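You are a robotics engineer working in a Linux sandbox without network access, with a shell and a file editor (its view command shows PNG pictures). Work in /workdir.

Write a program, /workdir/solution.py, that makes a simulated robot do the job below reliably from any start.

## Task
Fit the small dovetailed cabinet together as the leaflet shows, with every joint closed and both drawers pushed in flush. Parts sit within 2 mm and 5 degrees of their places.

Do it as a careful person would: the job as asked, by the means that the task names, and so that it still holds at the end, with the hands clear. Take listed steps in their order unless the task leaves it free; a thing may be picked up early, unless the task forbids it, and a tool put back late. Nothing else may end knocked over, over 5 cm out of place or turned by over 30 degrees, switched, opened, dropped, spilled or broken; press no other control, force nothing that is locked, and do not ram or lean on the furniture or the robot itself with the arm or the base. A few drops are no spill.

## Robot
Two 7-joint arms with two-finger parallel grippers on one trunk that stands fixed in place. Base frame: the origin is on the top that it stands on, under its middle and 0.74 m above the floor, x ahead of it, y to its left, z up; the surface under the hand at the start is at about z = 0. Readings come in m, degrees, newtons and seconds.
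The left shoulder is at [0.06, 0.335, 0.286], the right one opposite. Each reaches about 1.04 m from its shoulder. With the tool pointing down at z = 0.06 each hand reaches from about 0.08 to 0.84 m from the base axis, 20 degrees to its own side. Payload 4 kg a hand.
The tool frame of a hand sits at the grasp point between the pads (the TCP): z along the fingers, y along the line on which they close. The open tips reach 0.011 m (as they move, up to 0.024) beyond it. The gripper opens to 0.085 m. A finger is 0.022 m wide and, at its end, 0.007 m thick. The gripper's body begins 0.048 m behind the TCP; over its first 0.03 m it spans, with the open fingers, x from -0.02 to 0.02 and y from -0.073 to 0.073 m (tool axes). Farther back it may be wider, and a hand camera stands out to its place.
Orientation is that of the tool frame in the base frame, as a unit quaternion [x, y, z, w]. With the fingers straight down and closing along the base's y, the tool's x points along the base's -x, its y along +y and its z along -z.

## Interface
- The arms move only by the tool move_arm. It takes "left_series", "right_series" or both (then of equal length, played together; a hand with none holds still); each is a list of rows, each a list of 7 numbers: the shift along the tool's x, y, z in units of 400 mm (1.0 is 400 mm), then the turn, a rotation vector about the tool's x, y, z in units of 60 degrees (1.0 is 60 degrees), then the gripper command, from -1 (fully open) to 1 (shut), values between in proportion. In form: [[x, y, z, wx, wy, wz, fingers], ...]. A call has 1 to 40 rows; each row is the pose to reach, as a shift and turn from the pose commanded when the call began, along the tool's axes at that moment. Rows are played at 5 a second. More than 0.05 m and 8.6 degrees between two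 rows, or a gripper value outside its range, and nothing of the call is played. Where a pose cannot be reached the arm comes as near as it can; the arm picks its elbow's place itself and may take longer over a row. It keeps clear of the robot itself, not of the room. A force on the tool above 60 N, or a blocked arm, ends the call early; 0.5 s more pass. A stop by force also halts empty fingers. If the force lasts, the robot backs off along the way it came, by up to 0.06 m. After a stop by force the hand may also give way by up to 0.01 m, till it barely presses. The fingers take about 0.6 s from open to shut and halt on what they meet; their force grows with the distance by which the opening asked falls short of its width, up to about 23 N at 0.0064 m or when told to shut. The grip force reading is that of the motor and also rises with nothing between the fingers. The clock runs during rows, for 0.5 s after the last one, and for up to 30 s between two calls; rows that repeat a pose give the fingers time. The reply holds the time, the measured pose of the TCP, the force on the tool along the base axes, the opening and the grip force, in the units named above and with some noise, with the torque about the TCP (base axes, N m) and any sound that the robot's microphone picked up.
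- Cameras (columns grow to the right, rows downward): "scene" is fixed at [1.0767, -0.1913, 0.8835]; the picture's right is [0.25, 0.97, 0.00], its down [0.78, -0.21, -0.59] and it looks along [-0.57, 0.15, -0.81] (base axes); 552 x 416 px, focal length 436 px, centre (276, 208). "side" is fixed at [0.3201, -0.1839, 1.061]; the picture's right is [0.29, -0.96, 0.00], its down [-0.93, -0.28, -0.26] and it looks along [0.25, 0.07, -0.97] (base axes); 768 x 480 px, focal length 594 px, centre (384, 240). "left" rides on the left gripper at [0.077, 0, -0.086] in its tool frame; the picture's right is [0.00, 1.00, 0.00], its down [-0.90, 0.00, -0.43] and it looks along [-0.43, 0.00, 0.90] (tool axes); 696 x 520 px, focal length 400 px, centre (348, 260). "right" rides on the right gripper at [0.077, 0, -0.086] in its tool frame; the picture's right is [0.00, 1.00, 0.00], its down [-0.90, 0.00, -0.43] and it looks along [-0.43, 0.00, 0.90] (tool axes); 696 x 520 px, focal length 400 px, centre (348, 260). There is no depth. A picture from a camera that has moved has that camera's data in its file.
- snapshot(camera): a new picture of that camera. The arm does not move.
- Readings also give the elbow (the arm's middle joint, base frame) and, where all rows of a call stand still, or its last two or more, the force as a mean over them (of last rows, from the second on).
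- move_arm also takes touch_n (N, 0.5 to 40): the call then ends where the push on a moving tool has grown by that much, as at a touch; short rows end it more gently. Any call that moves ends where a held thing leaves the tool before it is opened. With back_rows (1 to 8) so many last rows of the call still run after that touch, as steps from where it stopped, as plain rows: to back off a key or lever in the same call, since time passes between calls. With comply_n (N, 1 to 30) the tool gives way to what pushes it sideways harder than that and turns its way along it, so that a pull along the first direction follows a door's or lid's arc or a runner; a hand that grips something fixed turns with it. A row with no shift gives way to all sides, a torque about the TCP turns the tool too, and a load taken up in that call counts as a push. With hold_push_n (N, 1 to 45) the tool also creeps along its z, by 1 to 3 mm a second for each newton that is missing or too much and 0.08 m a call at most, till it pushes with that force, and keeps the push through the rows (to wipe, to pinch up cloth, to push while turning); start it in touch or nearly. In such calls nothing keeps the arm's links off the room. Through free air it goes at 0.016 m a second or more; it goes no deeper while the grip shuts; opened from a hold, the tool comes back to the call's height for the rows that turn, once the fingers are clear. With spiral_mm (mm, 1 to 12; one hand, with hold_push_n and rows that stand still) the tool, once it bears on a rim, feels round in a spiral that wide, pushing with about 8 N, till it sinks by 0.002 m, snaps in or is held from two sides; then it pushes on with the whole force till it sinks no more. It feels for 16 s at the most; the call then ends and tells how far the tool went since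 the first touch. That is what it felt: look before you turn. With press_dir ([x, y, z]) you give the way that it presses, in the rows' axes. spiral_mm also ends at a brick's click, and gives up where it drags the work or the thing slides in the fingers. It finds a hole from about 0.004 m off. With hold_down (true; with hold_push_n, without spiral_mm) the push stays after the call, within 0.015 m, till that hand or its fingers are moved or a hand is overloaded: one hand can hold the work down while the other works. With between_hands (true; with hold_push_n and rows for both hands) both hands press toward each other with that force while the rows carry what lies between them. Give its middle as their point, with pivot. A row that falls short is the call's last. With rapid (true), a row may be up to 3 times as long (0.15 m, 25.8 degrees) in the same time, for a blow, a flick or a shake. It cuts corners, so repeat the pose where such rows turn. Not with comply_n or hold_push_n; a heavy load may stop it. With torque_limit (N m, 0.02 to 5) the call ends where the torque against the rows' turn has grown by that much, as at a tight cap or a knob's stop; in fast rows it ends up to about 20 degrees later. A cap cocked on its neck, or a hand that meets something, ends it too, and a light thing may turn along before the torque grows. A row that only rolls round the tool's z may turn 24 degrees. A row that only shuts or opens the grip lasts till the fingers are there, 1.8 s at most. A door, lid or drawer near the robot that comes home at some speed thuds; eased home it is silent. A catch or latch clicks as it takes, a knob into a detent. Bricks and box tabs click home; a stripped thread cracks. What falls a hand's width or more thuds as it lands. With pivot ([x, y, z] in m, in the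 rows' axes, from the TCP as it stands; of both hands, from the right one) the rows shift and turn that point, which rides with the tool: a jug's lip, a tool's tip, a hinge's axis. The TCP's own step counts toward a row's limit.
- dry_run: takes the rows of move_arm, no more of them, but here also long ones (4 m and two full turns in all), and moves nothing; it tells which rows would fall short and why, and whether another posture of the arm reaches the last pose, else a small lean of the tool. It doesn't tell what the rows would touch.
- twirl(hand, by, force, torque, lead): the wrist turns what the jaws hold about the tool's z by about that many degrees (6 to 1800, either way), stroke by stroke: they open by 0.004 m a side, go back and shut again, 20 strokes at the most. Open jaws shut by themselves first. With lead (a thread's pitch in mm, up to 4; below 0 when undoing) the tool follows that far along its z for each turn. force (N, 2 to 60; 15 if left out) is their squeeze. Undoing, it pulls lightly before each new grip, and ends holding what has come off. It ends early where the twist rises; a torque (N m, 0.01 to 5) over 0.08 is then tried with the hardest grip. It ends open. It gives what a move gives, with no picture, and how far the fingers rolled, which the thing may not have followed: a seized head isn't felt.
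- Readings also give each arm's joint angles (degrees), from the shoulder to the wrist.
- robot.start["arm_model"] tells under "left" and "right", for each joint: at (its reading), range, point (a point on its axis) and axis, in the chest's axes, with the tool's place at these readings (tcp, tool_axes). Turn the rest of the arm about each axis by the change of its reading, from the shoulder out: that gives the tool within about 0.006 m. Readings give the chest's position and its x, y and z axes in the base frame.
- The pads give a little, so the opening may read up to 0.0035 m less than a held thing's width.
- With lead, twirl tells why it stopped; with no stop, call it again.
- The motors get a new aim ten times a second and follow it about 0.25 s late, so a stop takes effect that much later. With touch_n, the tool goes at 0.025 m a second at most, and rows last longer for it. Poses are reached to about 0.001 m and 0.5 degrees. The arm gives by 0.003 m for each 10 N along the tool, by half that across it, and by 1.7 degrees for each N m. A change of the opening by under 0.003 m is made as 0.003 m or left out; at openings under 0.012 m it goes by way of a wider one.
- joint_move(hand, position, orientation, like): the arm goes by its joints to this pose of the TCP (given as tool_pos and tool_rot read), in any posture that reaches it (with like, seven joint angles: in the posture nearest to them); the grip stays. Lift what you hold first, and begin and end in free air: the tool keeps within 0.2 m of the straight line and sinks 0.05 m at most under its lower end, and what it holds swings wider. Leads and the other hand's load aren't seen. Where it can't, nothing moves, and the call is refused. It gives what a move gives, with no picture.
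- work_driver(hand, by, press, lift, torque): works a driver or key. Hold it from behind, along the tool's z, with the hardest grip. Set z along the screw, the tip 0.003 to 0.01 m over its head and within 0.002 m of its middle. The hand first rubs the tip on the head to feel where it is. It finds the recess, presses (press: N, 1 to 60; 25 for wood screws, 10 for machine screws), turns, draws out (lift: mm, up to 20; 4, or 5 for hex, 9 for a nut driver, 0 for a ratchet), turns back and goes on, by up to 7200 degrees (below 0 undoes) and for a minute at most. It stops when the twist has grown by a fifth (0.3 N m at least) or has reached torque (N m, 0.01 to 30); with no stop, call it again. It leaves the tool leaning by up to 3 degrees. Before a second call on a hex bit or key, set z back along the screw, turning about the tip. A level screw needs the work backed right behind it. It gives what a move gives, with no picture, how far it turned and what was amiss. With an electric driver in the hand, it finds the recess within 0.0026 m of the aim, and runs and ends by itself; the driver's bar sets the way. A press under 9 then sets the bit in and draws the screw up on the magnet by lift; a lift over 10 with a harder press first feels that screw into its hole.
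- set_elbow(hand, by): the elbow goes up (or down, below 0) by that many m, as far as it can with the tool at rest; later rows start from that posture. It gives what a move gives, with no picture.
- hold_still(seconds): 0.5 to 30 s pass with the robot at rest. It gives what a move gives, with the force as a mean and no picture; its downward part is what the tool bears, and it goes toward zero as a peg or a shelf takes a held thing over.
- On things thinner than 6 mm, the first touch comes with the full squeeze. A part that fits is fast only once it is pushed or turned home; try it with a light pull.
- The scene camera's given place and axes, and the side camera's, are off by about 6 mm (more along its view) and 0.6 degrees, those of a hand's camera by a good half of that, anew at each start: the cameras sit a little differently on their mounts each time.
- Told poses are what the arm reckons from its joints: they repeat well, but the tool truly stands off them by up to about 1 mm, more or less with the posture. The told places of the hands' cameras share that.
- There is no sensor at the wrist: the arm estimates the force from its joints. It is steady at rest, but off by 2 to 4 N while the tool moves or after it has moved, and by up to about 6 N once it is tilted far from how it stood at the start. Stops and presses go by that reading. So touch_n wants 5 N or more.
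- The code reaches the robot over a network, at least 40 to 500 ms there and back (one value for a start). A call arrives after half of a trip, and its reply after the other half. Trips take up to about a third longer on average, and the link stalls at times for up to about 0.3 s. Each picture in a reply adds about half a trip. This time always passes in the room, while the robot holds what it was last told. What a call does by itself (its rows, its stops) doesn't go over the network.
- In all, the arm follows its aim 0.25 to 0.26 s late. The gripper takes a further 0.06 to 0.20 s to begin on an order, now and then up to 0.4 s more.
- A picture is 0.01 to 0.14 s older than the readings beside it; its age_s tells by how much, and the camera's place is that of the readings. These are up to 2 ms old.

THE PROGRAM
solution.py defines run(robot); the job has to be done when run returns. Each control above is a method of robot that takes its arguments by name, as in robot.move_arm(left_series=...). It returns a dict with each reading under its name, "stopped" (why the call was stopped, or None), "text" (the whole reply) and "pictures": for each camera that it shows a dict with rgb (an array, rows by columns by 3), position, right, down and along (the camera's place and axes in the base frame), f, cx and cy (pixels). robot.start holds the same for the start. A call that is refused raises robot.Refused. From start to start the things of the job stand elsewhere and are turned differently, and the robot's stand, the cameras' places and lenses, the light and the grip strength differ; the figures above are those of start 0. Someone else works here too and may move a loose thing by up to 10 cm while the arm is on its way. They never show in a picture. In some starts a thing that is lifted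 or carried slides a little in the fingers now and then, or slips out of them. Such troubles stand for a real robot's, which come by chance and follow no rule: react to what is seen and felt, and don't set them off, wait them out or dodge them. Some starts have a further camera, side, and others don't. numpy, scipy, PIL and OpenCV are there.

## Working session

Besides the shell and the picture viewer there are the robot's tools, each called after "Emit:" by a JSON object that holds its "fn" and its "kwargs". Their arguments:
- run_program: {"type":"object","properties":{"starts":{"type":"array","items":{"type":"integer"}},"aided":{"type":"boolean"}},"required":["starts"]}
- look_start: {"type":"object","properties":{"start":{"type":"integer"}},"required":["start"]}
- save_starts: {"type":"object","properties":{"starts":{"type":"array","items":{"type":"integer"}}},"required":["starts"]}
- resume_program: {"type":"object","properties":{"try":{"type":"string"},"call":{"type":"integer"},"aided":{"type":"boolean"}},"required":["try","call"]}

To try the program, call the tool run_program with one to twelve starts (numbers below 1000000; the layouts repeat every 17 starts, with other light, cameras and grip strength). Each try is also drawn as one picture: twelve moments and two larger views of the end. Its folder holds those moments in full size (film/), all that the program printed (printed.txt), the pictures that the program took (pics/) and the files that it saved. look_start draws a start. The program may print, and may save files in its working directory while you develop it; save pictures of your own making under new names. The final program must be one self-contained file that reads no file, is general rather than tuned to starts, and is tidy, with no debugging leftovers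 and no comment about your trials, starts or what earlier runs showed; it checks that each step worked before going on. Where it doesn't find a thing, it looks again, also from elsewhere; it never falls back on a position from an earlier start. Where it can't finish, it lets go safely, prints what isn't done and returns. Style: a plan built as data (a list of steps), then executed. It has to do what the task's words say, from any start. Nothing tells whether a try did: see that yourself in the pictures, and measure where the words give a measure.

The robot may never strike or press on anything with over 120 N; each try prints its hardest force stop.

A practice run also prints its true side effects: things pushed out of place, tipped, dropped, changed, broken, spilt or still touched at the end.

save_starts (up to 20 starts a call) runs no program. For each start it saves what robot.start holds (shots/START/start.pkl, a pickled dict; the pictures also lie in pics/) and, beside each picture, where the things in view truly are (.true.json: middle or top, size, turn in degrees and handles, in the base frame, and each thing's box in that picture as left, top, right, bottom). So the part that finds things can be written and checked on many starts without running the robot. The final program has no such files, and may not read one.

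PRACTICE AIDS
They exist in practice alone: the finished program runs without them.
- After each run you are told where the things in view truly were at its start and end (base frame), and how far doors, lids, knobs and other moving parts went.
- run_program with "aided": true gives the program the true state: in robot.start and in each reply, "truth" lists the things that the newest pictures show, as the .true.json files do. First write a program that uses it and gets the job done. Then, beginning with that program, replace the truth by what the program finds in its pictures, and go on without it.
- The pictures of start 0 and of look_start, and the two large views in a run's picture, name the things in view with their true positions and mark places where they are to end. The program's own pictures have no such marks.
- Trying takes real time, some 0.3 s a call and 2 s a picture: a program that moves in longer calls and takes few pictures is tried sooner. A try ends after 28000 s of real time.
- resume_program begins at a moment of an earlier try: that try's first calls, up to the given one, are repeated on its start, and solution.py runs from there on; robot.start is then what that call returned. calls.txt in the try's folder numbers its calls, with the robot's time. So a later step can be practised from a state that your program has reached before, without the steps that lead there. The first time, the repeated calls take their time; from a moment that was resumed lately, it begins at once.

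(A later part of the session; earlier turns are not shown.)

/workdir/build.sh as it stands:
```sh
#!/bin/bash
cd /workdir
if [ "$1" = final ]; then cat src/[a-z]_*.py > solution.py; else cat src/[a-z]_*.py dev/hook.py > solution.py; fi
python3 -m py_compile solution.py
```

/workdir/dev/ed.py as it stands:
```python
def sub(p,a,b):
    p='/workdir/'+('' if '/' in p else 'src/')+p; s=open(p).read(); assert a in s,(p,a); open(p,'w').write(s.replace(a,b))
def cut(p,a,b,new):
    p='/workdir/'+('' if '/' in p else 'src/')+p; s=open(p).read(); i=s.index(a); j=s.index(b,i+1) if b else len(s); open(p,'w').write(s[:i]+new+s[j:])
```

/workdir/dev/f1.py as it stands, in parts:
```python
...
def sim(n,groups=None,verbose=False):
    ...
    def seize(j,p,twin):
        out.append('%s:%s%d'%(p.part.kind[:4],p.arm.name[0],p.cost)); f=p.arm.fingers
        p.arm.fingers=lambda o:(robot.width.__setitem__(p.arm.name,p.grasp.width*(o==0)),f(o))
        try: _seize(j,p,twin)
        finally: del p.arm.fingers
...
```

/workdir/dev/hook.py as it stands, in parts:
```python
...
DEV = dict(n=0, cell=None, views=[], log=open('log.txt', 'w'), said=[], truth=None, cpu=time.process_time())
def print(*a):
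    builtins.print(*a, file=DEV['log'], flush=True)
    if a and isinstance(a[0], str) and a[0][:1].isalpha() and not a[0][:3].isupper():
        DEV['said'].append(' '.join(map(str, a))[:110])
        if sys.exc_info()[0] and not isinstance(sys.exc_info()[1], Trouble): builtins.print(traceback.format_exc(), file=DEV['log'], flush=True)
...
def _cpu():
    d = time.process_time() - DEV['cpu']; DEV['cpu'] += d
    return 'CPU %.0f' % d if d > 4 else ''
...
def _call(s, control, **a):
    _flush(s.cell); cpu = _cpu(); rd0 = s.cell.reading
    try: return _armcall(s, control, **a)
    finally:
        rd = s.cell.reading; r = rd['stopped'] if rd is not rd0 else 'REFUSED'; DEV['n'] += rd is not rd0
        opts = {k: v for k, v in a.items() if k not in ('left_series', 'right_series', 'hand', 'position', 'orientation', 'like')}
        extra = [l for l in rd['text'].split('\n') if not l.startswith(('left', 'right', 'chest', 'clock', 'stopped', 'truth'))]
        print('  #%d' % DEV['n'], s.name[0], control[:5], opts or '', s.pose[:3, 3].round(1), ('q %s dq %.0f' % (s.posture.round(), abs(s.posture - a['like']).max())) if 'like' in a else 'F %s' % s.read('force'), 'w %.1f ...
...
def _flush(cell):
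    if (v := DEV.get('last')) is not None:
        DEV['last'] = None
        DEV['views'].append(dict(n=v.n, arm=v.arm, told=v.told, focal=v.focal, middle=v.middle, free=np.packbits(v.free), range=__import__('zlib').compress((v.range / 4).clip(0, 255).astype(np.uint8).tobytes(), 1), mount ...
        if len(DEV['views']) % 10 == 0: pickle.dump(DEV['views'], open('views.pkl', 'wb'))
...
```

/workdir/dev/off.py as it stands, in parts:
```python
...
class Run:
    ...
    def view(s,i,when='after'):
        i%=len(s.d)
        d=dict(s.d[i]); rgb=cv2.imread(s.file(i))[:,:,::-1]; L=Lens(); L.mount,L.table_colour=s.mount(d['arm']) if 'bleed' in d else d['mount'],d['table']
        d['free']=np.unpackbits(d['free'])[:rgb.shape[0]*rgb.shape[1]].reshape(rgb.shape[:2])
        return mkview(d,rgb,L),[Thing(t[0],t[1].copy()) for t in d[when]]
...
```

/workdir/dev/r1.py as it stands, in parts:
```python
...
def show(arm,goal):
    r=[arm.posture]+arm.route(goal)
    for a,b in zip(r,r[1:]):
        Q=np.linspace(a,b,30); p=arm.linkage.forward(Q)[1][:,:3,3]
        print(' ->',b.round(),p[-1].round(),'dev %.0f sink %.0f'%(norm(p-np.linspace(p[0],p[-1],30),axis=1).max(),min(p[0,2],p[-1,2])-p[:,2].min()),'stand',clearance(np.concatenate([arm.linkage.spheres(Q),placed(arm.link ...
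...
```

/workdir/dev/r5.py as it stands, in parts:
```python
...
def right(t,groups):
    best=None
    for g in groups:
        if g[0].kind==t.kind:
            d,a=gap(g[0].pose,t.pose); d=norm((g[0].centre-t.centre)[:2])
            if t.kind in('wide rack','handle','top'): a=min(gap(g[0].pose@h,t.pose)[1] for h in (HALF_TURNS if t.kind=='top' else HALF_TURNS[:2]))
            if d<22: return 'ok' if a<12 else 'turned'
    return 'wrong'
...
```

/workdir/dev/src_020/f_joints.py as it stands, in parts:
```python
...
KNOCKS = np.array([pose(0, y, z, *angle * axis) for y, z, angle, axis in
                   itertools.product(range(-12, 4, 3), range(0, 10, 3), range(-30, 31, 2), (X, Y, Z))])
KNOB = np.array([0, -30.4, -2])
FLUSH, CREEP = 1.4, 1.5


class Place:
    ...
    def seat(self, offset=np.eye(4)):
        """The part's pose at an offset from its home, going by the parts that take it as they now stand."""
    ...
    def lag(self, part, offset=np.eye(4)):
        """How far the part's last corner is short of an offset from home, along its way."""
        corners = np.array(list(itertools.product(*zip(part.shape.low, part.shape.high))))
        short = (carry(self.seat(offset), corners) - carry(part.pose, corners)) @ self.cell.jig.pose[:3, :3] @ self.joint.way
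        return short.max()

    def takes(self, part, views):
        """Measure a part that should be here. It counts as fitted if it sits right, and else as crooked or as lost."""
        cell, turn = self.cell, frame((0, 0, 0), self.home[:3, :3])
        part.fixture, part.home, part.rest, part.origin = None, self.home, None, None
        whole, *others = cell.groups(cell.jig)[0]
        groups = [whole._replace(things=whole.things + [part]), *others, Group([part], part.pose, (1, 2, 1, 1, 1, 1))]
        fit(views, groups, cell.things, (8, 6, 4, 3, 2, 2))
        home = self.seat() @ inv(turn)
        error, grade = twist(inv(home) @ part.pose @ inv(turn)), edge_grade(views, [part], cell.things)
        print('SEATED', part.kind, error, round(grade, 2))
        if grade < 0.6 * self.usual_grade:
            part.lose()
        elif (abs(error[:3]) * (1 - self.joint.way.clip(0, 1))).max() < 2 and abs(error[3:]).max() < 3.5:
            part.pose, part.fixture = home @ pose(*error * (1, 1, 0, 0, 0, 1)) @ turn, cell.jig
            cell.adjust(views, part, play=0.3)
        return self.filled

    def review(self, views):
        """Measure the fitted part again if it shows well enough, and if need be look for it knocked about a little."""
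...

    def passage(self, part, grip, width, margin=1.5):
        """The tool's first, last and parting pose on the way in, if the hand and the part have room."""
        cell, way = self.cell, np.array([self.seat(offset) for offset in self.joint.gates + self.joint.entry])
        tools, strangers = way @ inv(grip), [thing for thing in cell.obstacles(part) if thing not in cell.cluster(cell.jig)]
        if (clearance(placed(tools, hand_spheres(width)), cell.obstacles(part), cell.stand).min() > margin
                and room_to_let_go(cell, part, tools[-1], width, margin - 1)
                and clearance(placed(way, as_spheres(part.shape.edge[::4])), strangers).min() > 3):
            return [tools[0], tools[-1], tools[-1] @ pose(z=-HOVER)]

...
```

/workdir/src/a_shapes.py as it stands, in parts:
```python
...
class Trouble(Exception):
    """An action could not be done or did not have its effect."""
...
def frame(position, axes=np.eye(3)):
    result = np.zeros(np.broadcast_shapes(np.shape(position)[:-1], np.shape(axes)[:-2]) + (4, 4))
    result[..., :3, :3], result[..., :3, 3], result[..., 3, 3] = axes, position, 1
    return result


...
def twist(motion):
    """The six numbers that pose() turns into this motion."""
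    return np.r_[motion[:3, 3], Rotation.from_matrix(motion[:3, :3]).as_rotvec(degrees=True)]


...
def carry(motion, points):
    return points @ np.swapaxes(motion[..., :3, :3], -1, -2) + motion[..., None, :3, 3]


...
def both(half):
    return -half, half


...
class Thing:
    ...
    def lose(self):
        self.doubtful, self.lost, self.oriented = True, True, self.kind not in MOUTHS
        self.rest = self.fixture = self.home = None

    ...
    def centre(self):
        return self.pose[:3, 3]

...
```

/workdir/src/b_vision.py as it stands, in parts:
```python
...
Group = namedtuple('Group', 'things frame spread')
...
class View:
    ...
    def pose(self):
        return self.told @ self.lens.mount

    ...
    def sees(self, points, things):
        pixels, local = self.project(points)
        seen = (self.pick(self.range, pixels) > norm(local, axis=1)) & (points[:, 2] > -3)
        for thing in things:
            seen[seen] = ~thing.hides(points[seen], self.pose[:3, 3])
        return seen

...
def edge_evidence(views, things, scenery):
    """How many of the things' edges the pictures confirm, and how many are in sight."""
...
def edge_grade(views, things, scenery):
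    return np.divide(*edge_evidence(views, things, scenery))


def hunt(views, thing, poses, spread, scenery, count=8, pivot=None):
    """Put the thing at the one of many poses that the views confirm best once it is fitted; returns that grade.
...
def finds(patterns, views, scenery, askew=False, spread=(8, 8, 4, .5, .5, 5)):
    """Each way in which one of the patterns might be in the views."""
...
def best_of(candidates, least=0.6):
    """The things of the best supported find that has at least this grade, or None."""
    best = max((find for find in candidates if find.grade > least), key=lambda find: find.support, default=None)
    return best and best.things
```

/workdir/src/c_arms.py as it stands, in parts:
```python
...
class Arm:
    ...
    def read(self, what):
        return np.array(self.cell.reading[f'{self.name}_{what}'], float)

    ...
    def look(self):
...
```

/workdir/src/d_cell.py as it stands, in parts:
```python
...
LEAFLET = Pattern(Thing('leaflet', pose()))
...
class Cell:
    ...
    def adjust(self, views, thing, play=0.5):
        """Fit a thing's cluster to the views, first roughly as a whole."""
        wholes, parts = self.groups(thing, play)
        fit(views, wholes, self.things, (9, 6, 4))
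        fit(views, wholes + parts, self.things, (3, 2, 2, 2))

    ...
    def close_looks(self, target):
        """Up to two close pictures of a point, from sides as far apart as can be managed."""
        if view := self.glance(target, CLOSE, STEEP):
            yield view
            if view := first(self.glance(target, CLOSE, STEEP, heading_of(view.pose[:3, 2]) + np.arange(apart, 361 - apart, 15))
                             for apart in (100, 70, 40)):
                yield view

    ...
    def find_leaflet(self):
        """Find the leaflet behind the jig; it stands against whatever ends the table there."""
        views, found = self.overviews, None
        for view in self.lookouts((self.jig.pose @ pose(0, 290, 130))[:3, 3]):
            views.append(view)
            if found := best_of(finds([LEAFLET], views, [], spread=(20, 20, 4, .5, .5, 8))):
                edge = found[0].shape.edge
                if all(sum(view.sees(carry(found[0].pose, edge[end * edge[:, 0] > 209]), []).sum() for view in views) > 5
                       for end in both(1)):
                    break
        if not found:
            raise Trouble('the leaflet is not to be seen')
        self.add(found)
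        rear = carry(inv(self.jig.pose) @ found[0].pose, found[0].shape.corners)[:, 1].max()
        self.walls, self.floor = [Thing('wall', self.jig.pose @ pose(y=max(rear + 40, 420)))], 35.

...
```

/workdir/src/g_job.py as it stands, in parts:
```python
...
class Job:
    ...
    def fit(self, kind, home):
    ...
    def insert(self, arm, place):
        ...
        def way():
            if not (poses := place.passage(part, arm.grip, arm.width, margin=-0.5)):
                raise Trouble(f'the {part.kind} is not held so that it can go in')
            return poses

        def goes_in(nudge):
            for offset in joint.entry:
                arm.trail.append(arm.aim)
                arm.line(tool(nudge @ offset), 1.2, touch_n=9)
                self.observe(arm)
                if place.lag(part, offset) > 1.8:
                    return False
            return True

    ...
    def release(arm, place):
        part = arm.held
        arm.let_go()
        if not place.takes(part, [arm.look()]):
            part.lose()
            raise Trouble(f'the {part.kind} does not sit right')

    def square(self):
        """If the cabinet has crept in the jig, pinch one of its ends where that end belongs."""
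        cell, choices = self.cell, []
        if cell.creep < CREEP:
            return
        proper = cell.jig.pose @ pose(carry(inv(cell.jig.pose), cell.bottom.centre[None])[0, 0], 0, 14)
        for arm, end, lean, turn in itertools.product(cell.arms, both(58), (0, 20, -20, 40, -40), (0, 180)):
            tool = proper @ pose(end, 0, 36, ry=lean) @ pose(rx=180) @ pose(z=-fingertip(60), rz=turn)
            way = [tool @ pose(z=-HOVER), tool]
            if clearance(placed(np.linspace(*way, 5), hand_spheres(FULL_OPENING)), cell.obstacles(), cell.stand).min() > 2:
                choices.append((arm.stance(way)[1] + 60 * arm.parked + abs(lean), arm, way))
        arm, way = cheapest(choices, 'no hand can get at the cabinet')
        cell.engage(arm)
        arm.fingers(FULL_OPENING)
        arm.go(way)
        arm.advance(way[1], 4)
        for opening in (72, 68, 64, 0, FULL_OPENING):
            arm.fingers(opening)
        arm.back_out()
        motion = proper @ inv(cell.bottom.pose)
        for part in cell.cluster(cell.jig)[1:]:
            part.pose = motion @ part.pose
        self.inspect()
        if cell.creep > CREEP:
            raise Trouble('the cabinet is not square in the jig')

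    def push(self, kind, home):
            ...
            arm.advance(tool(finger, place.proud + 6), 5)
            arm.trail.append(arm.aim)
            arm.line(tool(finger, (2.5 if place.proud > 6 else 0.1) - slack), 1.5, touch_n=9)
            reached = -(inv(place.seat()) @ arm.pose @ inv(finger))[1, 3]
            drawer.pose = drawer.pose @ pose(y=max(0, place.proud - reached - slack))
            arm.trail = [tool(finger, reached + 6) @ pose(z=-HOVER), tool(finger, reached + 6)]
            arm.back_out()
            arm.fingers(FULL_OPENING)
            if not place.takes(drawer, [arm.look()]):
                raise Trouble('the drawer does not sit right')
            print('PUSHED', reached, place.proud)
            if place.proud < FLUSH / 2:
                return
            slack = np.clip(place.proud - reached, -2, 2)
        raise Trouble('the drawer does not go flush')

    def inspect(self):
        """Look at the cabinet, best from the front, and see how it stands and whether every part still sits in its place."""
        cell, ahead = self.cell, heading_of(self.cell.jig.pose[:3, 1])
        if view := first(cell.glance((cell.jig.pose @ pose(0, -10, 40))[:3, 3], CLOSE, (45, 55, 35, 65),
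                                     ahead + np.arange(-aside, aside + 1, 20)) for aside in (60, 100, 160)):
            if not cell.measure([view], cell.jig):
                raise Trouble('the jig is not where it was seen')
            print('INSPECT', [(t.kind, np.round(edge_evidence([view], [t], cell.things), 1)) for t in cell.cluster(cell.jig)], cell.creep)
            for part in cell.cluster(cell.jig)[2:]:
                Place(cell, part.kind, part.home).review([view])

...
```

```bash
cd /workdir && cat > /tmp/e1.py <<'EOF'
exec(open('/workdir/dev/ed.py').read())
# leaflet
cut('d_cell.py',"            if found := best_of(finds([LEAFLET]","        if not found:\n            raise Trouble('the leaflet",
'''            if found := best_of(finds([LEAFLET], views[-4:], [], spread=(20, 20, 4, .5, .5, 8)), least=0.35) or found:
                edge = found[0].shape.edge
                if all(sum(view.sees(carry(found[0].pose, edge[end * edge[:, 0] > 209]), []).sum() for view in views) > 5
                       for end in both(1)):
                    break
''')
# verdicts
cut('f_joints.py',"    def takes(self, part, views):","    def passage(self",
'''    def sits(self, views, least):
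        """Measure the part, if need be as knocked about a little; returns whether it sits right for all that the views show."""
        cell, part, turn = self.cell, self.part, frame((0, 0, 0), self.home[:3, :3])
        part.fixture = None
        whole, *others = cell.groups(cell.jig)[0]
        groups = [whole._replace(things=whole.things + [part]), *others, Group([part], part.pose, (1, 2, 1, 1, 1, 1))]
        fit(views, groups, cell.things, (8, 6, 4, 3, 2, 2))
        was, (confirmed, shown) = part.pose, edge_evidence(views, [part], cell.things)
        if shown > GLIMPSE and confirmed < 0.8 * self.usual_grade * shown:
            foot = frame((*part.centre[:2], carry(was, part.shape.corners)[:, 2].min()), cell.bottom.pose[:3, :3])
            knocked = hunt(views, part, foot @ KNOCKS @ inv(foot) @ was, (1.5, 1.5, 1.5, 3, 3, 3), cell.things)
            if knocked * shown < confirmed + max(0.2 * shown, 2.5):
                part.pose = was
        home = self.seat() @ inv(turn)
        error, grade = twist(inv(home) @ part.pose @ inv(turn)), edge_grade(views, [part], cell.things)
        print('SEATED', part.kind, error, round(grade, 2), round(shown, 1))
        straight = (abs(error[:3]) * (1 - self.joint.way.clip(0, 1))).max() < 2 and abs(error[3:]).max() < 3.5
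        if shown <= GLIMPSE or (straight and grade > least * self.usual_grade):
            part.pose, part.fixture = home @ pose(*error * (1, 1, 0, 0, 0, 1)) @ turn, cell.jig
            cell.adjust(views, part, play=0.3)
        return self.filled

    def check(self, view):
        """Whether the part sits right. If the view raises a doubt, close looks decide whether it is crooked or gone."""
        cell, part = self.cell, self.part
        before = {thing: thing.pose for thing in cell.things}
        if not self.sits([view], least=0.6):
            for thing in before:
                thing.pose = before[thing]
            views = list(cell.close_looks(part.centre)) or [view]
            if not self.sits(views, least=0.4) and edge_grade(views, [part], cell.things) < 0.6 * self.usual_grade:
                part.lose()
        return self.filled

''')
sub('f_joints.py',"FLUSH, CREEP = 1.4, 1.5\n","FLUSH, CREEP, GLIMPSE = 1.4, 1.8, 3.5\n")
sub('g_job.py','''        if not place.takes(part, [arm.look()]):
            part.lose()''','''        part.home, part.origin = place.home, None
        if not place.check(arm.look()):
            part.lose()''')
sub('g_job.py','''            if not place.takes(drawer, [arm.look()]):
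                raise Trouble('the drawer does not sit right')
''','''            if not place.check(arm.look()):
                raise Trouble('the drawer does not sit right')
''')
sub('g_job.py',".review([view])",".check(view)")
sub('g_job.py','''        def goes_in(nudge):
            for offset''','''        def goes_in(nudge):
            anchor = arm.anchor
            for offset''')
sub('g_job.py',"if place.lag(part, offset) > 1.8:","if place.lag(part, offset) > 1.8 or arm.anchor is not anchor:")
sub('g_job.py',"        if cell.creep > CREEP:\n","        if cell.creep > 1.6 * CREEP:\n")
sub('g_job.py',"(45, 55, 35, 65)","(45, 55, 35, 65, 78)")
EOF
python3 /tmp/e1.py && cat dev/fake.py && cat dev/f5.py
```

```text
"""Offline stand-in for the robot: kinematics only, perception stubbed."""
exec(open('/workdir/dev/off.py').read())
import json, traceback
def layout(s):
    seen = {}
    for k in [x for x in map(int, os.listdir('/workdir/shots')) if x % 17 == s % 17]:
        for f in glob.glob(f'/workdir/shots/{k}/pics/*.true.json'):
            for t in json.load(open(f))['things']: seen[(t['name'], tuple(np.round(t['centre'], 2)))] = t
    by = {}
    for (n, _), t in seen.items():
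        if all(norm(np.array(t['centre']) - o['centre']) > .01 for o in by.get(n, [])): by.setdefault(n, []).append(t)
    P = lambda t: pose(*1000 * np.array(t['centre']), rz=t['yaw'])
    b = P(by['cabinet bottom'][0]); J = b @ pose(z=-b[2, 3]); groups = []
    def fixture(name, at): return [Thing(k, at @ o, o) for k, o in FIXTURES[name].things] if 0 else None
    groups.append([Thing('jig', J), Thing('bottom', J @ pose(z=14))])
    W, L = J @ pose(-230, -80), J @ pose(-230, 72)
    groups.append([Thing('wide rack', W), Thing('side', W @ pose(55, 0, 35.8)), Thing('side', W @ pose(-55, 0, 35.8, ry=180)), Thing('divider', W @ pose(z=28.7))])
    groups.append([Thing('long rack', L), Thing('back panel', L @ pose(z=27.7))])
    l = P(by['leaflet'][0]); groups.append([Thing('leaflet', l @ pose(z=-l[2, 3]))])
    for name, kind, z in (('cabinet top', 'top', 5), ('small drawer', 'drawer', 19.5), ('cabinet handle', 'handle', 14.5)):
        for t in by.get(name, []):
            p = P(t); rest = pose(z=z)
            if t['tilt'] > 45: rest = pose(z=8.6) @ pose(rx=103)
            p[2, 3] = 0; groups.append([Thing(kind, p @ rest, rest)])
    return groups
class Refused(Exception): pass
class Fake:
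    Refused = Refused
    def __init__(s, n):
        s.start = pickle.load(open(f'/workdir/shots/{n}/start.pkl', 'rb')); s.r = dict(s.start); s.r['stopped'] = None
        s.L = {h: Linkage(s.start['arm_model'][h], s.start['chest position']) for h in ('left', 'right')}
        s.calls = 0; s.width = {}; s.notes = []; s.clock = 0
    def set(s, h, q, T):
        s.r = dict(s.r); s.r[h + '_joint angles'] = q; s.r[h + '_tool_pos'] = T[:3, 3] / 1000; s.r[h + '_tool_rot'] = Rotation.from_matrix(T[:3, :3]).as_quat(); s.calls += 1
    def T(s, h): return frame(1000 * np.array(s.r[h + '_tool_pos']), Rotation.from_quat(s.r[h + '_tool_rot']).as_matrix())
    def joint_move(s, hand, position, like, orientation):
        q0, q1 = np.array(s.r[hand + '_joint angles']), np.array(like); p = s.L[hand].forward(np.linspace(q0, q1, 30))[1][:, :3, 3]
        d = unit(p[-1] - p[0]); off = norm(p - p[0] - np.outer(((p - p[0]) @ d).clip(0, norm(p[-1] - p[0])), d), axis=1).max(); sink = min(p[0, 2], p[-1, 2]) - p[:, 2].min()
        if off > 190 or sink > 45: s.notes.append('joint_move off %.0f sink %.0f' % (off, sink))
        s.set(hand, q1, frame(1000 * np.array(position), Rotation.from_quat(orientation).as_matrix())); return s.r
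    def move_arm(s, **a):
        for h in ('left', 'right'):
            if h + '_series' not in a: continue
            T0, q = s.T(h), np.array(s.r[h + '_joint angles']); rows = np.array(a[h + '_series'])
            for row in rows[[len(rows) // 2, -1]]:
                T = T0 @ pose(*row[:6] * np.repeat((400, 60), 3)); P, room = s.L[h].inverse(T); k = (abs(P - q).max(1) + 1000 * (room < 1)).argmin()
                if room[k] < 1 or abs(P[k] - q).max() > 60: s.notes.append('line jump %.0f room %.0f at %s' % (abs(P[k] - q).max(), room[k], T[:3, 3].round()))
                q = P[k]
            s.set(h, q, T); w = (1 - row[6]) / 2 * 85
            s.r[h + '_width'] = max(w, s.width.get(h, 0)) / 1000
            if w > 0: s.width[h] = 0
        return s.r
class Dummy:
    def __init__(s, arm): s.hand = arm.pose; s.pose = arm.pose @ CAMERA
def stub(n, groups=None):
    robot = Fake(n); groups = groups or layout(n); G = globals()
    def survey(c):
        c.walls = [Thing('wall', groups[0][0].pose @ pose(y=420))]
        for g in groups: c.add(g)
        c.jig, c.bottom = groups[0]; c.floor = 35.; groups[0][1].home = pose()
        c.engage(c.arms[0])
    Cell.find_jig = survey; Cell.find_leaflet = Cell.find_parts = lambda c: None
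    Arm.look = lambda a: Dummy(a); G['fit'] = lambda *a, **k: None; G['edge_grade'] = lambda *a, **k: 0.9
    G['edge_evidence'] = lambda *a, **k: (9, 10); G['colour_grade'] = lambda *a, **k: (0.9, 0.9)
    return robot
import sys
argv=sys.argv[1:]; sys.argv=['x']
exec(open('/workdir/dev/f1.py').read())
# square / inspect feasibility on every layout: pretend the cabinet has crept
_sq=Job.square
def square(j):
    m=j.cell.jig.pose@pose(y=-3)@inv(j.cell.jig.pose)
    for t in j.cell.cluster(j.cell.jig)[1:]: t.pose=m@t.pose
    _sq(j); P('   squared',j.cell.creep)
_gl=Cell.glance
def glance(c,*a):
    r=_gl(c,*a)
    if not r: P('   no glance',a[0].round(),a[2])
    return r
Cell.glance=glance
for i,s in enumerate(PLAN):
    if s.action is _sq: PLAN[i]=s._replace(action=square)
for n in argv: sim(int(n))
```

```bash
cd /workdir && cat > /tmp/e2.py <<'EOF'
exec(open('/workdir/dev/ed.py').read())
cut('f_joints.py',"    def sits(self, views, least):","    def check(self",
'''    def trace(self, views):
        """Fit the part to the views wherever it is near here, if need be as knocked about a little; returns its grade."""
        cell, part = self.cell, self.part
        whole, *others = cell.groups(cell.jig)[0]
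        groups = [whole._replace(things=whole.things + [part]), *others, Group([part], part.pose, (1, 2, 1, 1, 1, 1))]
        fit(views, groups, cell.things, (8, 6, 4, 3, 2, 2))
        was, (confirmed, shown) = part.pose, edge_evidence(views, [part], cell.things)
        if confirmed < 0.8 * self.usual_grade * shown:
            foot = frame((*part.centre[:2], carry(was, part.shape.corners)[:, 2].min()), cell.bottom.pose[:3, :3])
            knocked = hunt(views, part, foot @ KNOCKS @ inv(foot) @ was, (1.5, 1.5, 1.5, 3, 3, 3), cell.things)
            if knocked * shown < confirmed + max(0.2 * shown, 2.5):
                part.pose = was
        return edge_grade(views, [part], cell.things)

    def sits(self, views, least):
        """Whether the part sits right, with at least this share of its usual grade; one that hardly shows is taken to."""
        cell, part, turn = self.cell, self.part, frame((0, 0, 0), self.home[:3, :3])
        part.fixture, hidden = None, edge_evidence(views, [part], cell.things)[1] < 3.5
        confirmed = hidden or self.trace(views) > least * self.usual_grade
        home = self.seat() @ inv(turn)
        error = twist(inv(home) @ part.pose @ inv(turn))
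        print('SEATED', part.kind, error, np.round(edge_evidence(views, [part], cell.things), 1))
        if hidden or (confirmed and (abs(error[:3]) * (1 - self.joint.way.clip(0, 1))).max() < 2 and abs(error[3:]).max() < 3.5):
            part.pose, part.fixture = home @ pose(*error * (1, 1, 0, 0, 0, 1)) @ turn, cell.jig
            cell.adjust(views, part, play=0.3)
        return self.filled

''')
sub('f_joints.py',"FLUSH, CREEP, GLIMPSE = 1.4, 1.8, 3.5\n","FLUSH, CREEP = 1.4, 1.8\n")
sub('dev/f1.py',"out.append('%s:%s%d'%(p.part.kind[:4],p.arm.name[0],p.cost))","out.append('%s:%s%d%s'%(p.part.kind[:4],p.arm.name[0],p.cost,'B' if p.part.kind=='drawer' and (p.grasp.grip@twin)[0,1]<-0.3 else ''))")
EOF
python3 /tmp/e2.py && ./build.sh && grep -n "blind" src/f_joints.py && (OMP_NUM_THREADS=1 python3 dev/f1.py 0 1 2 3 4 5 6 7 8 > /tmp/f1a.txt 2>&1 & OMP_NUM_THREADS=1 python3 dev/f1.py 9 10 11 12 13 14 15 16 > /tmp/f1b.txt 2>&1; wait; cat /tmp/f1a.txt /tmp/f1b.txt | cut -c1-400)
```

```text
136:                blind = max(0, axes[:2, 0] @ self.joint.way[:2])
137:                result.append((grasp._replace(cost=grasp.cost + 0.6 * lean + 30 * blind), twin))
0 side:r29 side:r38 back:r21 divi:r32 top:l55 hand:l58 draw:l83B draw:r109B 190 23s []
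1 side:r47 side:r76 back:r40 divi:r33 top:l74 hand:l49 draw:l57B draw:l105 197 20s []
2 side:r41 side:r41 back:r25 divi:r27 top:r54 hand:r55 draw:r65B draw:l78B 191 9s []
3 side:r41 side:r33 back:r25 divi:r27 top:l77 hand:r74 draw:r61B draw:r59B 194 11s []
4 side:r34 side:r35 back:r26 divi:r27 top:r42 hand:r88 draw:r58B draw:r59B 183 8s []
5 side:r35 side:r78 back:r28 divi:r31 top:r56 hand:r53 draw:l87B draw:l81B 193 14s []
6 side:r34 side:r43 back:r30 divi:r31 top:r46 hand:r50 draw:r80B draw:l98B 189 12s []
7 side:r38 side:r53 back:r35 divi:r48 top:r42 hand:r53 draw:r47B draw:r79B 188 11s []
8 side:r31 side:r39 back:r22 divi:r32 RAKE:r56 [ 782. -107.   23.] top:r45 hand:r47 draw:r53B draw:r81B 196 43s []
9 side:r31 side:r41 back:r34 divi:r28 top:r54 hand:r44 draw:r58B draw:r65B 184 7s []
10 side:r41 side:r41 back:r25 divi:r27 top:r65 hand:r61 draw:r58B draw:l101B 189 12s []
11 side:r34 side:r43 back:r30 divi:r31 top:r43 hand:r42 draw:r83B draw:r25 PUT draw:r51B 202 31s []
12 side:r31 side:r39 back:r22 divi:r32 top:r38 hand:r43 draw:r89B draw:r130B 192 32s []
13 side:r31 side:r44 back:r35 divi:r35 top:r43 hand:l93 draw:l61B draw:l92B 188 14s []
14 side:r48 side:r47 back:r30 divi:r30 top:l83 hand:l44 draw:l69B draw:l79B 189 7s []
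15 side:r45 side:r48 back:r30 divi:r30 top:r46 hand:r47 draw:r60B draw:r67B 187 6s []
16 side:r31 side:r41 back:r34 divi:r28 top:r50 hand:r77 PUT hand:r98 draw:l84B draw:l66B 208 20s []
```

```bash
cd /workdir && cat dev/v1.py && grep -n "PICK\|=====\|Trouble\|observe" runs/020_start103/log.txt | sed -n '1,200p' | grep -n -A14 "PICK drawer" | cut -c1-200 | head -60
```

```text
exec(open('/workdir/dev/off.py').read())
R=Run(sys.argv[1]); idx=[int(a) for a in sys.argv[2].split(',')]; sc=float(sys.argv[3]) if len(sys.argv)>3 else 1; cols=int(sys.argv[4]) if len(sys.argv)>4 else 2
box=[int(a) for a in sys.argv[5].split(',')] if len(sys.argv)>5 else (0,0,696,520)
ims=[]
for i in idx:
    v,th=R.view(i); im=draw(v,th,sc); im=im[int(box[1]*sc):int(box[3]*sc),int(box[0]*sc):int(box[2]*sc)].copy(); cv2.putText(im,str(i),(5,20),0,.7,(0,255,255),2); ims.append(im)
cv2.imwrite('/workdir/pics/v.png',grid(ims,cols))
42:309:PICK drawer right cost 86 w 55 open 75 lean 10 grip [-18.  -0.  16.] at [ 385. -295.   20.] 
43-326:     observe rel [ 32.6  -84.1   76.25   6.65  -0.02   0.32] grip [-18.81   0.09  16.18] jig [195.28 -30.1    0.44   0.01  -0.09 -90.02] grade 0.71 0.72
44-333:     observe rel [ 32.72 -67.68  24.93   6.04   0.11   0.93] grip [-18.79   0.09  16.17] jig [196.51 -30.66  -1.37   0.     0.07 -90.03] grade 0.73 0.57
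45-339:     observe rel [ 31.64 -58.4   22.63   5.96   0.17   0.26] grip [-18.77   0.1   16.18] jig [196.17 -30.64  -0.73   0.06  -0.05 -90.05] grade 0.72 0.64
46-345:     observe rel [ 31.9  -58.22  22.48   5.92   0.28   0.49] grip [-18.78   0.1   16.17] jig [196.69 -30.95  -1.59   0.04  -0.14 -90.1 ] grade 0.72 0.64
47-351:     observe rel [ 31.19 -55.17  23.96  -0.17  -0.25  -0.24] grip [-18.8    0.05  16.27] jig [195.58 -30.34  -0.29   0.1    0.06 -89.99] grade 0.68 0.65
48-357:     observe rel [ 32.13 -55.28  24.35  -0.22   0.16  -0.05] grip [-18.77   0.08  16.32] jig [195.25 -29.95   0.21  -0.13  -0.12 -90.13] grade 0.65 0.73
49-366:     observe rel [ 30.22 -62.01  22.82   7.37   0.23   0.25] grip [-18.73   0.13  15.85] jig [195.9  -30.46  -0.57  -0.07  -0.06 -89.97] grade 0.71 0.58
50-367:Trouble: the drawer is not held so that it can go in.
51-368:===== recover 
52-393:===== fit ('drawer',)
53:394:PICK drawer right cost 104 w 55 open 75 lean 10 grip [-17.   0.  36.] at [ 420. -300.   20.] 
54-406:Trouble: the fingers did not close on the drawer.
55-407:===== recover 
56-427:===== fit ('drawer',)
57:428:PICK drawer right cost 109 w 55 open 75 lean 20 grip [22.  0. 22.] at [ 441. -288.   19.] 
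58-444:     observe rel [ 32.49 -84.44  75.77   6.12  -0.26  -0.23] grip [21.64  0.03 21.98] jig [195.81 -29.9   -0.27  -0.04  -0.04 -90.09] grade 0.84 0.33
59-449:     observe rel [ 31.82 -69.14  21.94   6.14  -0.32  -1.27] grip [21.69  0.04 21.98] jig [197.52 -29.     0.56  -0.08  -0.05 -89.23] grade 0.85 0.16
60-453:     observe rel [ 32.88 -60.54  22.7    6.13   0.15   0.81] grip [21.68  0.02 21.94] jig [198.43 -29.07   0.59  -0.11   0.02 -89.79] grade 0.89 0.20
61-457:     observe rel [ 33.05 -60.07  20.82   6.33   0.16   0.9 ] grip [21.68  0.02 21.94] jig [198.96 -29.07   0.36  -0.25   0.15 -90.33] grade 0.89 0.19
62-461:     observe rel [ 32.06 -57.45  24.28  -0.34   0.07  -0.11] grip [21.63  0.06 22.02] jig [201.18 -29.16   0.45  -0.25   0.14 -90.23] grade 0.86 0.35
63-467:     observe rel [ 32.09 -70.76  23.91   5.51   0.25   0.15] grip [21.7   0.03 21.97] jig [201.77 -29.3    0.04   0.07  -0.5  -89.29] grade 0.86 0.83
64-471:     observe rel [ 32.54 -60.58  21.8    6.1   -0.47   0.49] grip [21.68  0.02 21.93] jig [202.14 -29.     0.63   0.23  -0.07 -89.48] grade 0.90 0.72
65-475:     observe rel [ 32.69 -59.51  21.35   6.09  -0.08   0.01] grip [21.7   0.03 21.87] jig [202.   -28.71   0.97   0.21   0.04 -89.5 ] grade 0.90 0.70
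66-479:     observe rel [ 31.7  -53.89  24.58   0.08   0.24  -0.28] grip [21.65  0.07 21.94] jig [201.66 -29.11   0.17  -0.01   0.07 -89.32] grade 0.84 0.69
67-485:     observe rel [ 32.12 -35.23  24.55  -0.36   0.28  -0.14] grip [21.67  0.   22.02] jig [201.98 -30.06   0.3    0.19  -0.11 -89.6 ] grade 0.66 0.72
68-491:===== push ('drawer',)
69-512:===== fit ('drawer',)
70:513:PICK drawer left cost 140 w 55 open 75 lean 20 grip [-21.   0.  21.] at [ 186. -167.   20.] 
71-551:     observe rel [-33.38 -85.87  74.59   6.7   -0.46   0.73] grip [-21.    -0.65  21.55] jig [191.14 -32.15   1.11  -0.11  -0.02 -89.76] grade 0.63 0.67
72-558:     observe rel [-32.02 -65.93  22.91   6.06  -0.01  -0.56] grip [-21.01  -0.67  21.57] jig [192.15 -33.21   1.4    0.05  -0.05 -90.31] grade 0.59 0.68
73-564:     observe rel [-32.03 -58.18  24.24   6.08  -0.03  -0.18] grip [-21.03  -0.71  21.58] jig [192.3  -33.76   0.     0.02  -0.05 -90.13] grade 0.56 0.65
74-570:     observe rel [-32.11 -58.74  23.11   7.11   0.01  -0.63] grip [-21.39  -0.61  20.98] jig [193.09 -34.37  -0.15  -0.05  -0.19 -90.66] grade 0.50 0.66
75-576:     observe rel [-31.94 -54.46  23.68   4.75  -0.05  -0.4 ] grip [-21.85  -0.55  20.11] jig [191.76 -34.57   1.22  -0.04   0.15 -89.9 ] grade 0.45 0.43
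76-584:     observe rel [-32.73 -65.71  25.    11.92  -0.5   -0.69] grip [-21.73  -0.7   20.07] jig [192.9  -34.28   0.08   0.14   0.03 -90.46] grade 0.57 0.75
77-590:     observe rel [-32.38 -61.95  23.35   5.48   0.2   -0.29] grip [-21.74  -0.75  20.1 ] jig [193.2  -34.07   0.12   0.05  -0.01 -90.45] grade 0.54 0.72
78-596:     observe rel [-32.67 -66.8   23.34   5.89   0.23  -0.43] grip [-21.78  -0.61  20.06] jig [192.93 -34.09   0.39   0.03  -0.02 -90.55] grade 0.54 0.72
79-602:     observe rel [-31.56 -58.47  23.95   6.34  -0.13   0.72] grip [-21.76  -0.81  20.05] jig [192.89 -34.37   0.05  -0.01  -0.11 -90.52] grade 0.55 0.68
80-608:     observe rel [-32.23 -59.06  22.2    7.61  -0.05  -0.44] grip [-21.92  -0.71  19.51] jig [192.8  -34.13   0.54   0.03   0.   -90.36] grade 0.46 0.73
81-614:     observe rel [-30.67 -54.82  25.66   2.77   0.31   0.87] grip [-21.89  -0.82  18.46] jig [192.68 -34.01   0.72  -0.04   0.06 -90.41] grade 0.49 0.62
82-622:     observe rel [-30.09 -67.89  25.21  10.56   0.16   1.94] grip [-21.79  -0.79  18.46] jig [192.99 -34.32  -0.14  -0.01  -0.04 -90.56] grade 0.58 0.68
83-628:     observe rel [-32.09 -62.8   23.56   5.78  -0.18  -0.09] grip [-21.85  -0.94  18.42] jig [192.92 -34.39  -0.24   0.01  -0.01 -90.2 ] grade 0.55 0.69
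84-634:     observe rel [-31.11 -67.31  23.33   6.29   0.06   0.94] grip [-21.82  -0.97  18.39] jig [192.9  -34.45  -0.16  -0.02  -0.04 -90.21] grade 0.57 0.70
```

```bash
cd /workdir && cat dev/off.py && sed -n 309,366p runs/020_start103/log.txt | cut -c1-190
```

```text
import sys,glob,pickle,time,os
for f in sorted(glob.glob('/workdir/src/[a-z]_*.py')): exec(compile(open(f).read(),f,'exec'))
np.set_printoptions(suppress=True,precision=2,linewidth=220)
def mkview(d,rgb,lens):
    T=d['told']; v=View(dict(right=T[:3,0],down=T[:3,1],along=T[:3,2],position=T[:3,3]/1000,f=d['focal'],cx=d['middle'][0]+.5,cy=d['middle'][1]+.5,rgb=rgb),lens); v.range=np.where(d['free'],np.inf,0).astype(np.float32)
    if 'range' in d: v.range=np.where(d['free'],np.inf,4.*np.frombuffer(__import__('zlib').decompress(d['range']),np.uint8).reshape(v.range.shape))
    return v
def survey(path):
    out,th=pickle.load(open(path,'rb')); L={'left':Lens(),'right':Lens()}
    return [mkview(d,rgb,L[n]) for n,d,rgb in out],[Thing(k,p) for k,p in th],L
def draw(v,things,scale=1,allthings=None):
    im=cv2.resize((v.rgb[:,:,::-1]*255*np.where(v.free,1,.6)[...,None]).astype(np.uint8),None,fx=scale,fy=scale,interpolation=cv2.INTER_CUBIC)
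    for t in things:
        if t.pose is None: continue
        i=v.edges_in_sight(t,allthings or [x for x in things if x.pose is not None])
        for u in v.outline(t,i)[1][::(2 if scale<2 else 1)]: cv2.circle(im,tuple(np.round(((u+.5)*scale-.5)*16).astype(int).tolist()),8,(0,255,0),-1,cv2.LINE_8,4)
    return im
def grid(ims,cols):
    h=max(i.shape[0] for i in ims); w=max(i.shape[1] for i in ims); ims=[cv2.copyMakeBorder(i,0,h-i.shape[0],0,w-i.shape[1],0) for i in ims]
    ims+=[ims[0]*0]*(-len(ims)%cols); return np.vstack([np.hstack(ims[i:i+cols]) for i in range(0,len(ims),cols)])
class Run:
        s.path=path if path.startswith('/') else glob.glob('/workdir/runs/'+path)[0]; s.d=pickle.load(open(s.path+'/views.pkl','rb'))
        s.files=[f for f in sorted(glob.glob(s.path+'/pics/*.png'),key=lambda f:int(os.path.basename(f).split('_')[0])) if not os.path.basename(f).startswith('000_')]
        import json
        s.pos=[1000*np.array(json.load(open(f[:-3]+'json'))['position']) for f in s.files]
    def mount(s,arm):
        f=s.path+'/mount_'+arm+'.npy'
        if not os.path.exists(f):
            L=Lens(); import json
            j=json.load(open(s.path+'/pics/000_%s.json'%arm)); j['rgb']=cv2.imread(s.path+'/pics/000_%s.png'%arm)[:,:,::-1]; L.learn(View(j,L))
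            for i in [i for i,d in enumerate(s.d) if d['arm']==arm][:3]:
                d=dict(s.d[i],free=np.ones((520,696),bool)); d.pop('range',0); L.learn(mkview(d,cv2.imread(s.file(i))[:,:,::-1],L))
            np.save(f,L.mount)
        return np.load(f)
    def file(s,i):
        d=s.d[i]; c=[k for k,f in enumerate(s.files) if f.endswith(d['arm']+'.png')]
        own=[k for k in range(len(s.d)) if s.d[k]['arm']==d['arm']]
        if len(c)==len(own): return s.files[c[own.index(i)]]
        return s.files[min(c,key=lambda k:norm(s.pos[k]-d['told'][:3,3]))]
    def view(s,i,when='after'):
        i%=len(s.d)
        d=dict(s.d[i]); rgb=cv2.imread(s.file(i))[:,:,::-1]; L=Lens(); L.mount,L.table_colour=s.mount(d['arm']) if 'bleed' in d else d['mount'],d['table']
        d['free']=np.unpackbits(d['free'])[:rgb.shape[0]*rgb.shape[1]].reshape(rgb.shape[:2])
        return mkview(d,rgb,L),[Thing(t[0],t[1].copy()) for t in d[when]]
def crop(v,im,point,size,scale):
    u=(v.project(np.array([point],float))[0][0]*scale).astype(int); w,h=size
    x=int(np.clip(u[0]-w//2,0,im.shape[1]-w)); y=int(np.clip(u[1]-h//2,0,im.shape[0]-h)); return im[y:y+h,x:x+w]
PICK drawer right cost 86 w 55 open 75 lean 10 grip [-18.  -0.  16.] at [ 385. -295.   20.] 
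  #203 r move_  [195.6 -29.4 157.3] F [-1.3 -1.   0.9] w 75.6 t 364   CPU 9
  #204 r joint  [ 387.7 -292.   101.7] q [ 36.  24.  47. 133. -50.  35.  99.] dq 2 w 75.6 t 368   
  #205 r look 55 
     measure drawer [ 384.27 -295.75   20.46   -0.04    0.06  138.06] grade 0.78
  #206 r move_ {'touch_n': 9} [ 389.4 -289.7   73.2] F [-1.5 -0.8  0.1] w 75.6 t 370   
  #207 r move_ {'touch_n': 9} [ 394.  -284.1   38.7] F [ 0.1 -1.5  0.2] w 75.6 t 372   
  #208 r look 56 
     measure drawer [ 383.8  -295.94   19.65    0.02    0.17  138.1 ] grade 0.73
  #209 r move_  [ 394.2 -284.    39. ] F [ 0.1 -1.4  0.3] w 54.9 t 375   
  #210 r move_  [ 394.4 -284.8  104.4] F [-1.8  0.2 -0.9] w 54.9 t 377   
  #211 r joint  [ 363.5 -217.5  154.6] q [ 46.  12.  52. 139. -56.  37.  85.] dq 4 w 54.9 t 381   
  #212 r joint  [381.2  97.2 485.2] q [ 67.   1.  16.  89.  -3.  48. 119.] dq 8 w 54.9 t 387   
  #213 r joint  [ 92.7 -61.1 108. ] q [ 76.  16.  -2. 134.  -6.  31. 106.] dq 2 w 54.9 t 390   
  #214 r look 57 
     hunt 0.71 [ 0.19 -0.16 -0.  ]
     hunt 0.71 [ 0.19 -0.15 -0.01]
     observe rel [ 32.6  -84.1   76.25   6.65  -0.02   0.32] grip [-18.81   0.09  16.18] jig [195.28 -30.1    0.44   0.01  -0.09 -90.02] grade 0.71 0.72
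  #215 r move_ {'touch_n': 9} [ 93.3 -60.4 108.1] F [-0.2 -0.6  1.8] w 54.9 t 392   
  #216 r move_ {'touch_n': 9} [ 96.6 -60.4  59.1] F [-1.5 -2.   0.7] w 54.9 t 396   
  #217 r move_ {'touch_n': 9} [110.2 -60.6  55.2] F [-1.8 -1.6  0.7] w 54.9 t 397   
  #218 r look 58 
     hunt 0.74 [ 0.15 -0.18  0.06]
     hunt 0.74 [ 0.22 -0.23  0.06]
     observe rel [ 32.72 -67.68  24.93   6.04   0.11   0.93] grip [-18.79   0.09  16.17] jig [196.51 -30.66  -1.37   0.     0.07 -90.03] grade 0.73 0.57
  #219 r move_  [111.2 -59.6  53.4] F [-1.1 -0.6  1.3] w 54.9 t 400   
  #220 r move_ {'touch_n': 9} [118.  -60.1  53.5] F [-2.  -1.7  1.2] w 54.9 t 402   
  #221 r look 59 
     hunt 0.74 [ 0.15 -0.19  0.07]
     hunt 0.74 [ 0.21 -0.23  0.06]
     observe rel [ 31.64 -58.4   22.63   5.96   0.17   0.26] grip [-18.77   0.1   16.18] jig [196.17 -30.64  -0.73   0.06  -0.05 -90.05] grade 0.72 0.64
     lag -0.8
  #222 r move_ {'touch_n': 9} [117.  -60.5  52.5] F [-1.4 -1.6  0.6] w 54.9 t 405   
  #223 r look 60 
     hunt 0.74 [ 0.17 -0.18  0.04]
     hunt 0.73 [ 0.21 -0.23  0.07]
     observe rel [ 31.9  -58.22  22.48   5.92   0.28   0.49] grip [-18.78   0.1   16.17] jig [196.69 -30.95  -1.59   0.04  -0.14 -90.1 ] grade 0.72 0.64
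     lag -0.9
  #224 r move_ {'touch_n': 9} [121.1 -60.3  57.1] F [-6.3 -1.3  3.8] w 54.9 t 410   
  #225 r look 61 
     hunt 0.68 [ 0.26 -0.27 -0.03]
     hunt 0.69 [ 0.3  -0.31 -0.02]
     observe rel [ 31.19 -55.17  23.96  -0.17  -0.25  -0.24] grip [-18.8    0.05  16.27] jig [195.58 -30.34  -0.29   0.1    0.06 -89.99] grade 0.68 0.65
     lag 1.3
  #226 r move_ {'touch_n': 9} [123.8 -61.   58.5] F [-0.8 -1.2  2.3] w 54.9 t 414 STOP stopped in row 7 (right hand): the force on the tool changed by as much as was asked; the commanded pos
  #227 r look 62 
     hunt 0.67 [ 0.29 -0.37 -0.01]
     hunt 0.67 [ 0.38 -0.47  0.01]
     observe rel [ 32.13 -55.28  24.35  -0.22   0.16  -0.05] grip [-18.77   0.08  16.32] jig [195.25 -29.95   0.21  -0.13  -0.12 -90.13] grade 0.65 0.73
     lag 20.4
  #228 r move_  [123.3 -60.5  57.4] F [-0.3 -0.9  3.5] w 54.9 t 417   
  #229 r move_  [116.2 -60.9  51.5] F [-0.1 -0.6  0.7] w 54.9 t 418   
  #230 r move_  [117.9 -60.   53.8] F [-0.5 -0.5 -0.2] w 54.9 t 419   
  #231 r move_  [110.3 -59.9  53.5] F [-0.5 -1.3 -0.9] w 54.9 t 420   
  #232 r look 63 
     hunt 0.73 [ 0.26 -0.2  -0.06]
     hunt 0.73 [ 0.35 -0.32 -0.  ]
     observe rel [ 30.22 -62.01  22.82   7.37   0.23   0.25] grip [-18.73   0.13  15.85] jig [195.9  -30.46  -0.57  -0.07  -0.06 -89.97] grade 0.71 0.58
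```

```bash
cd /workdir && python3 - <<'EOF'
exec(open('/workdir/dev/ed.py').read())
sub('dev/hook.py',"    _flush(s.cell); cpu = _cpu(); rd0 = s.cell.reading\n","    _flush(s.cell); cpu = _cpu(); rd0 = s.cell.reading\n    if DEV['n'] > 620: raise RuntimeError('too many calls')\n")
EOF
./build.sh && cp -r src dev/src_021
```

```text
(no output)
```

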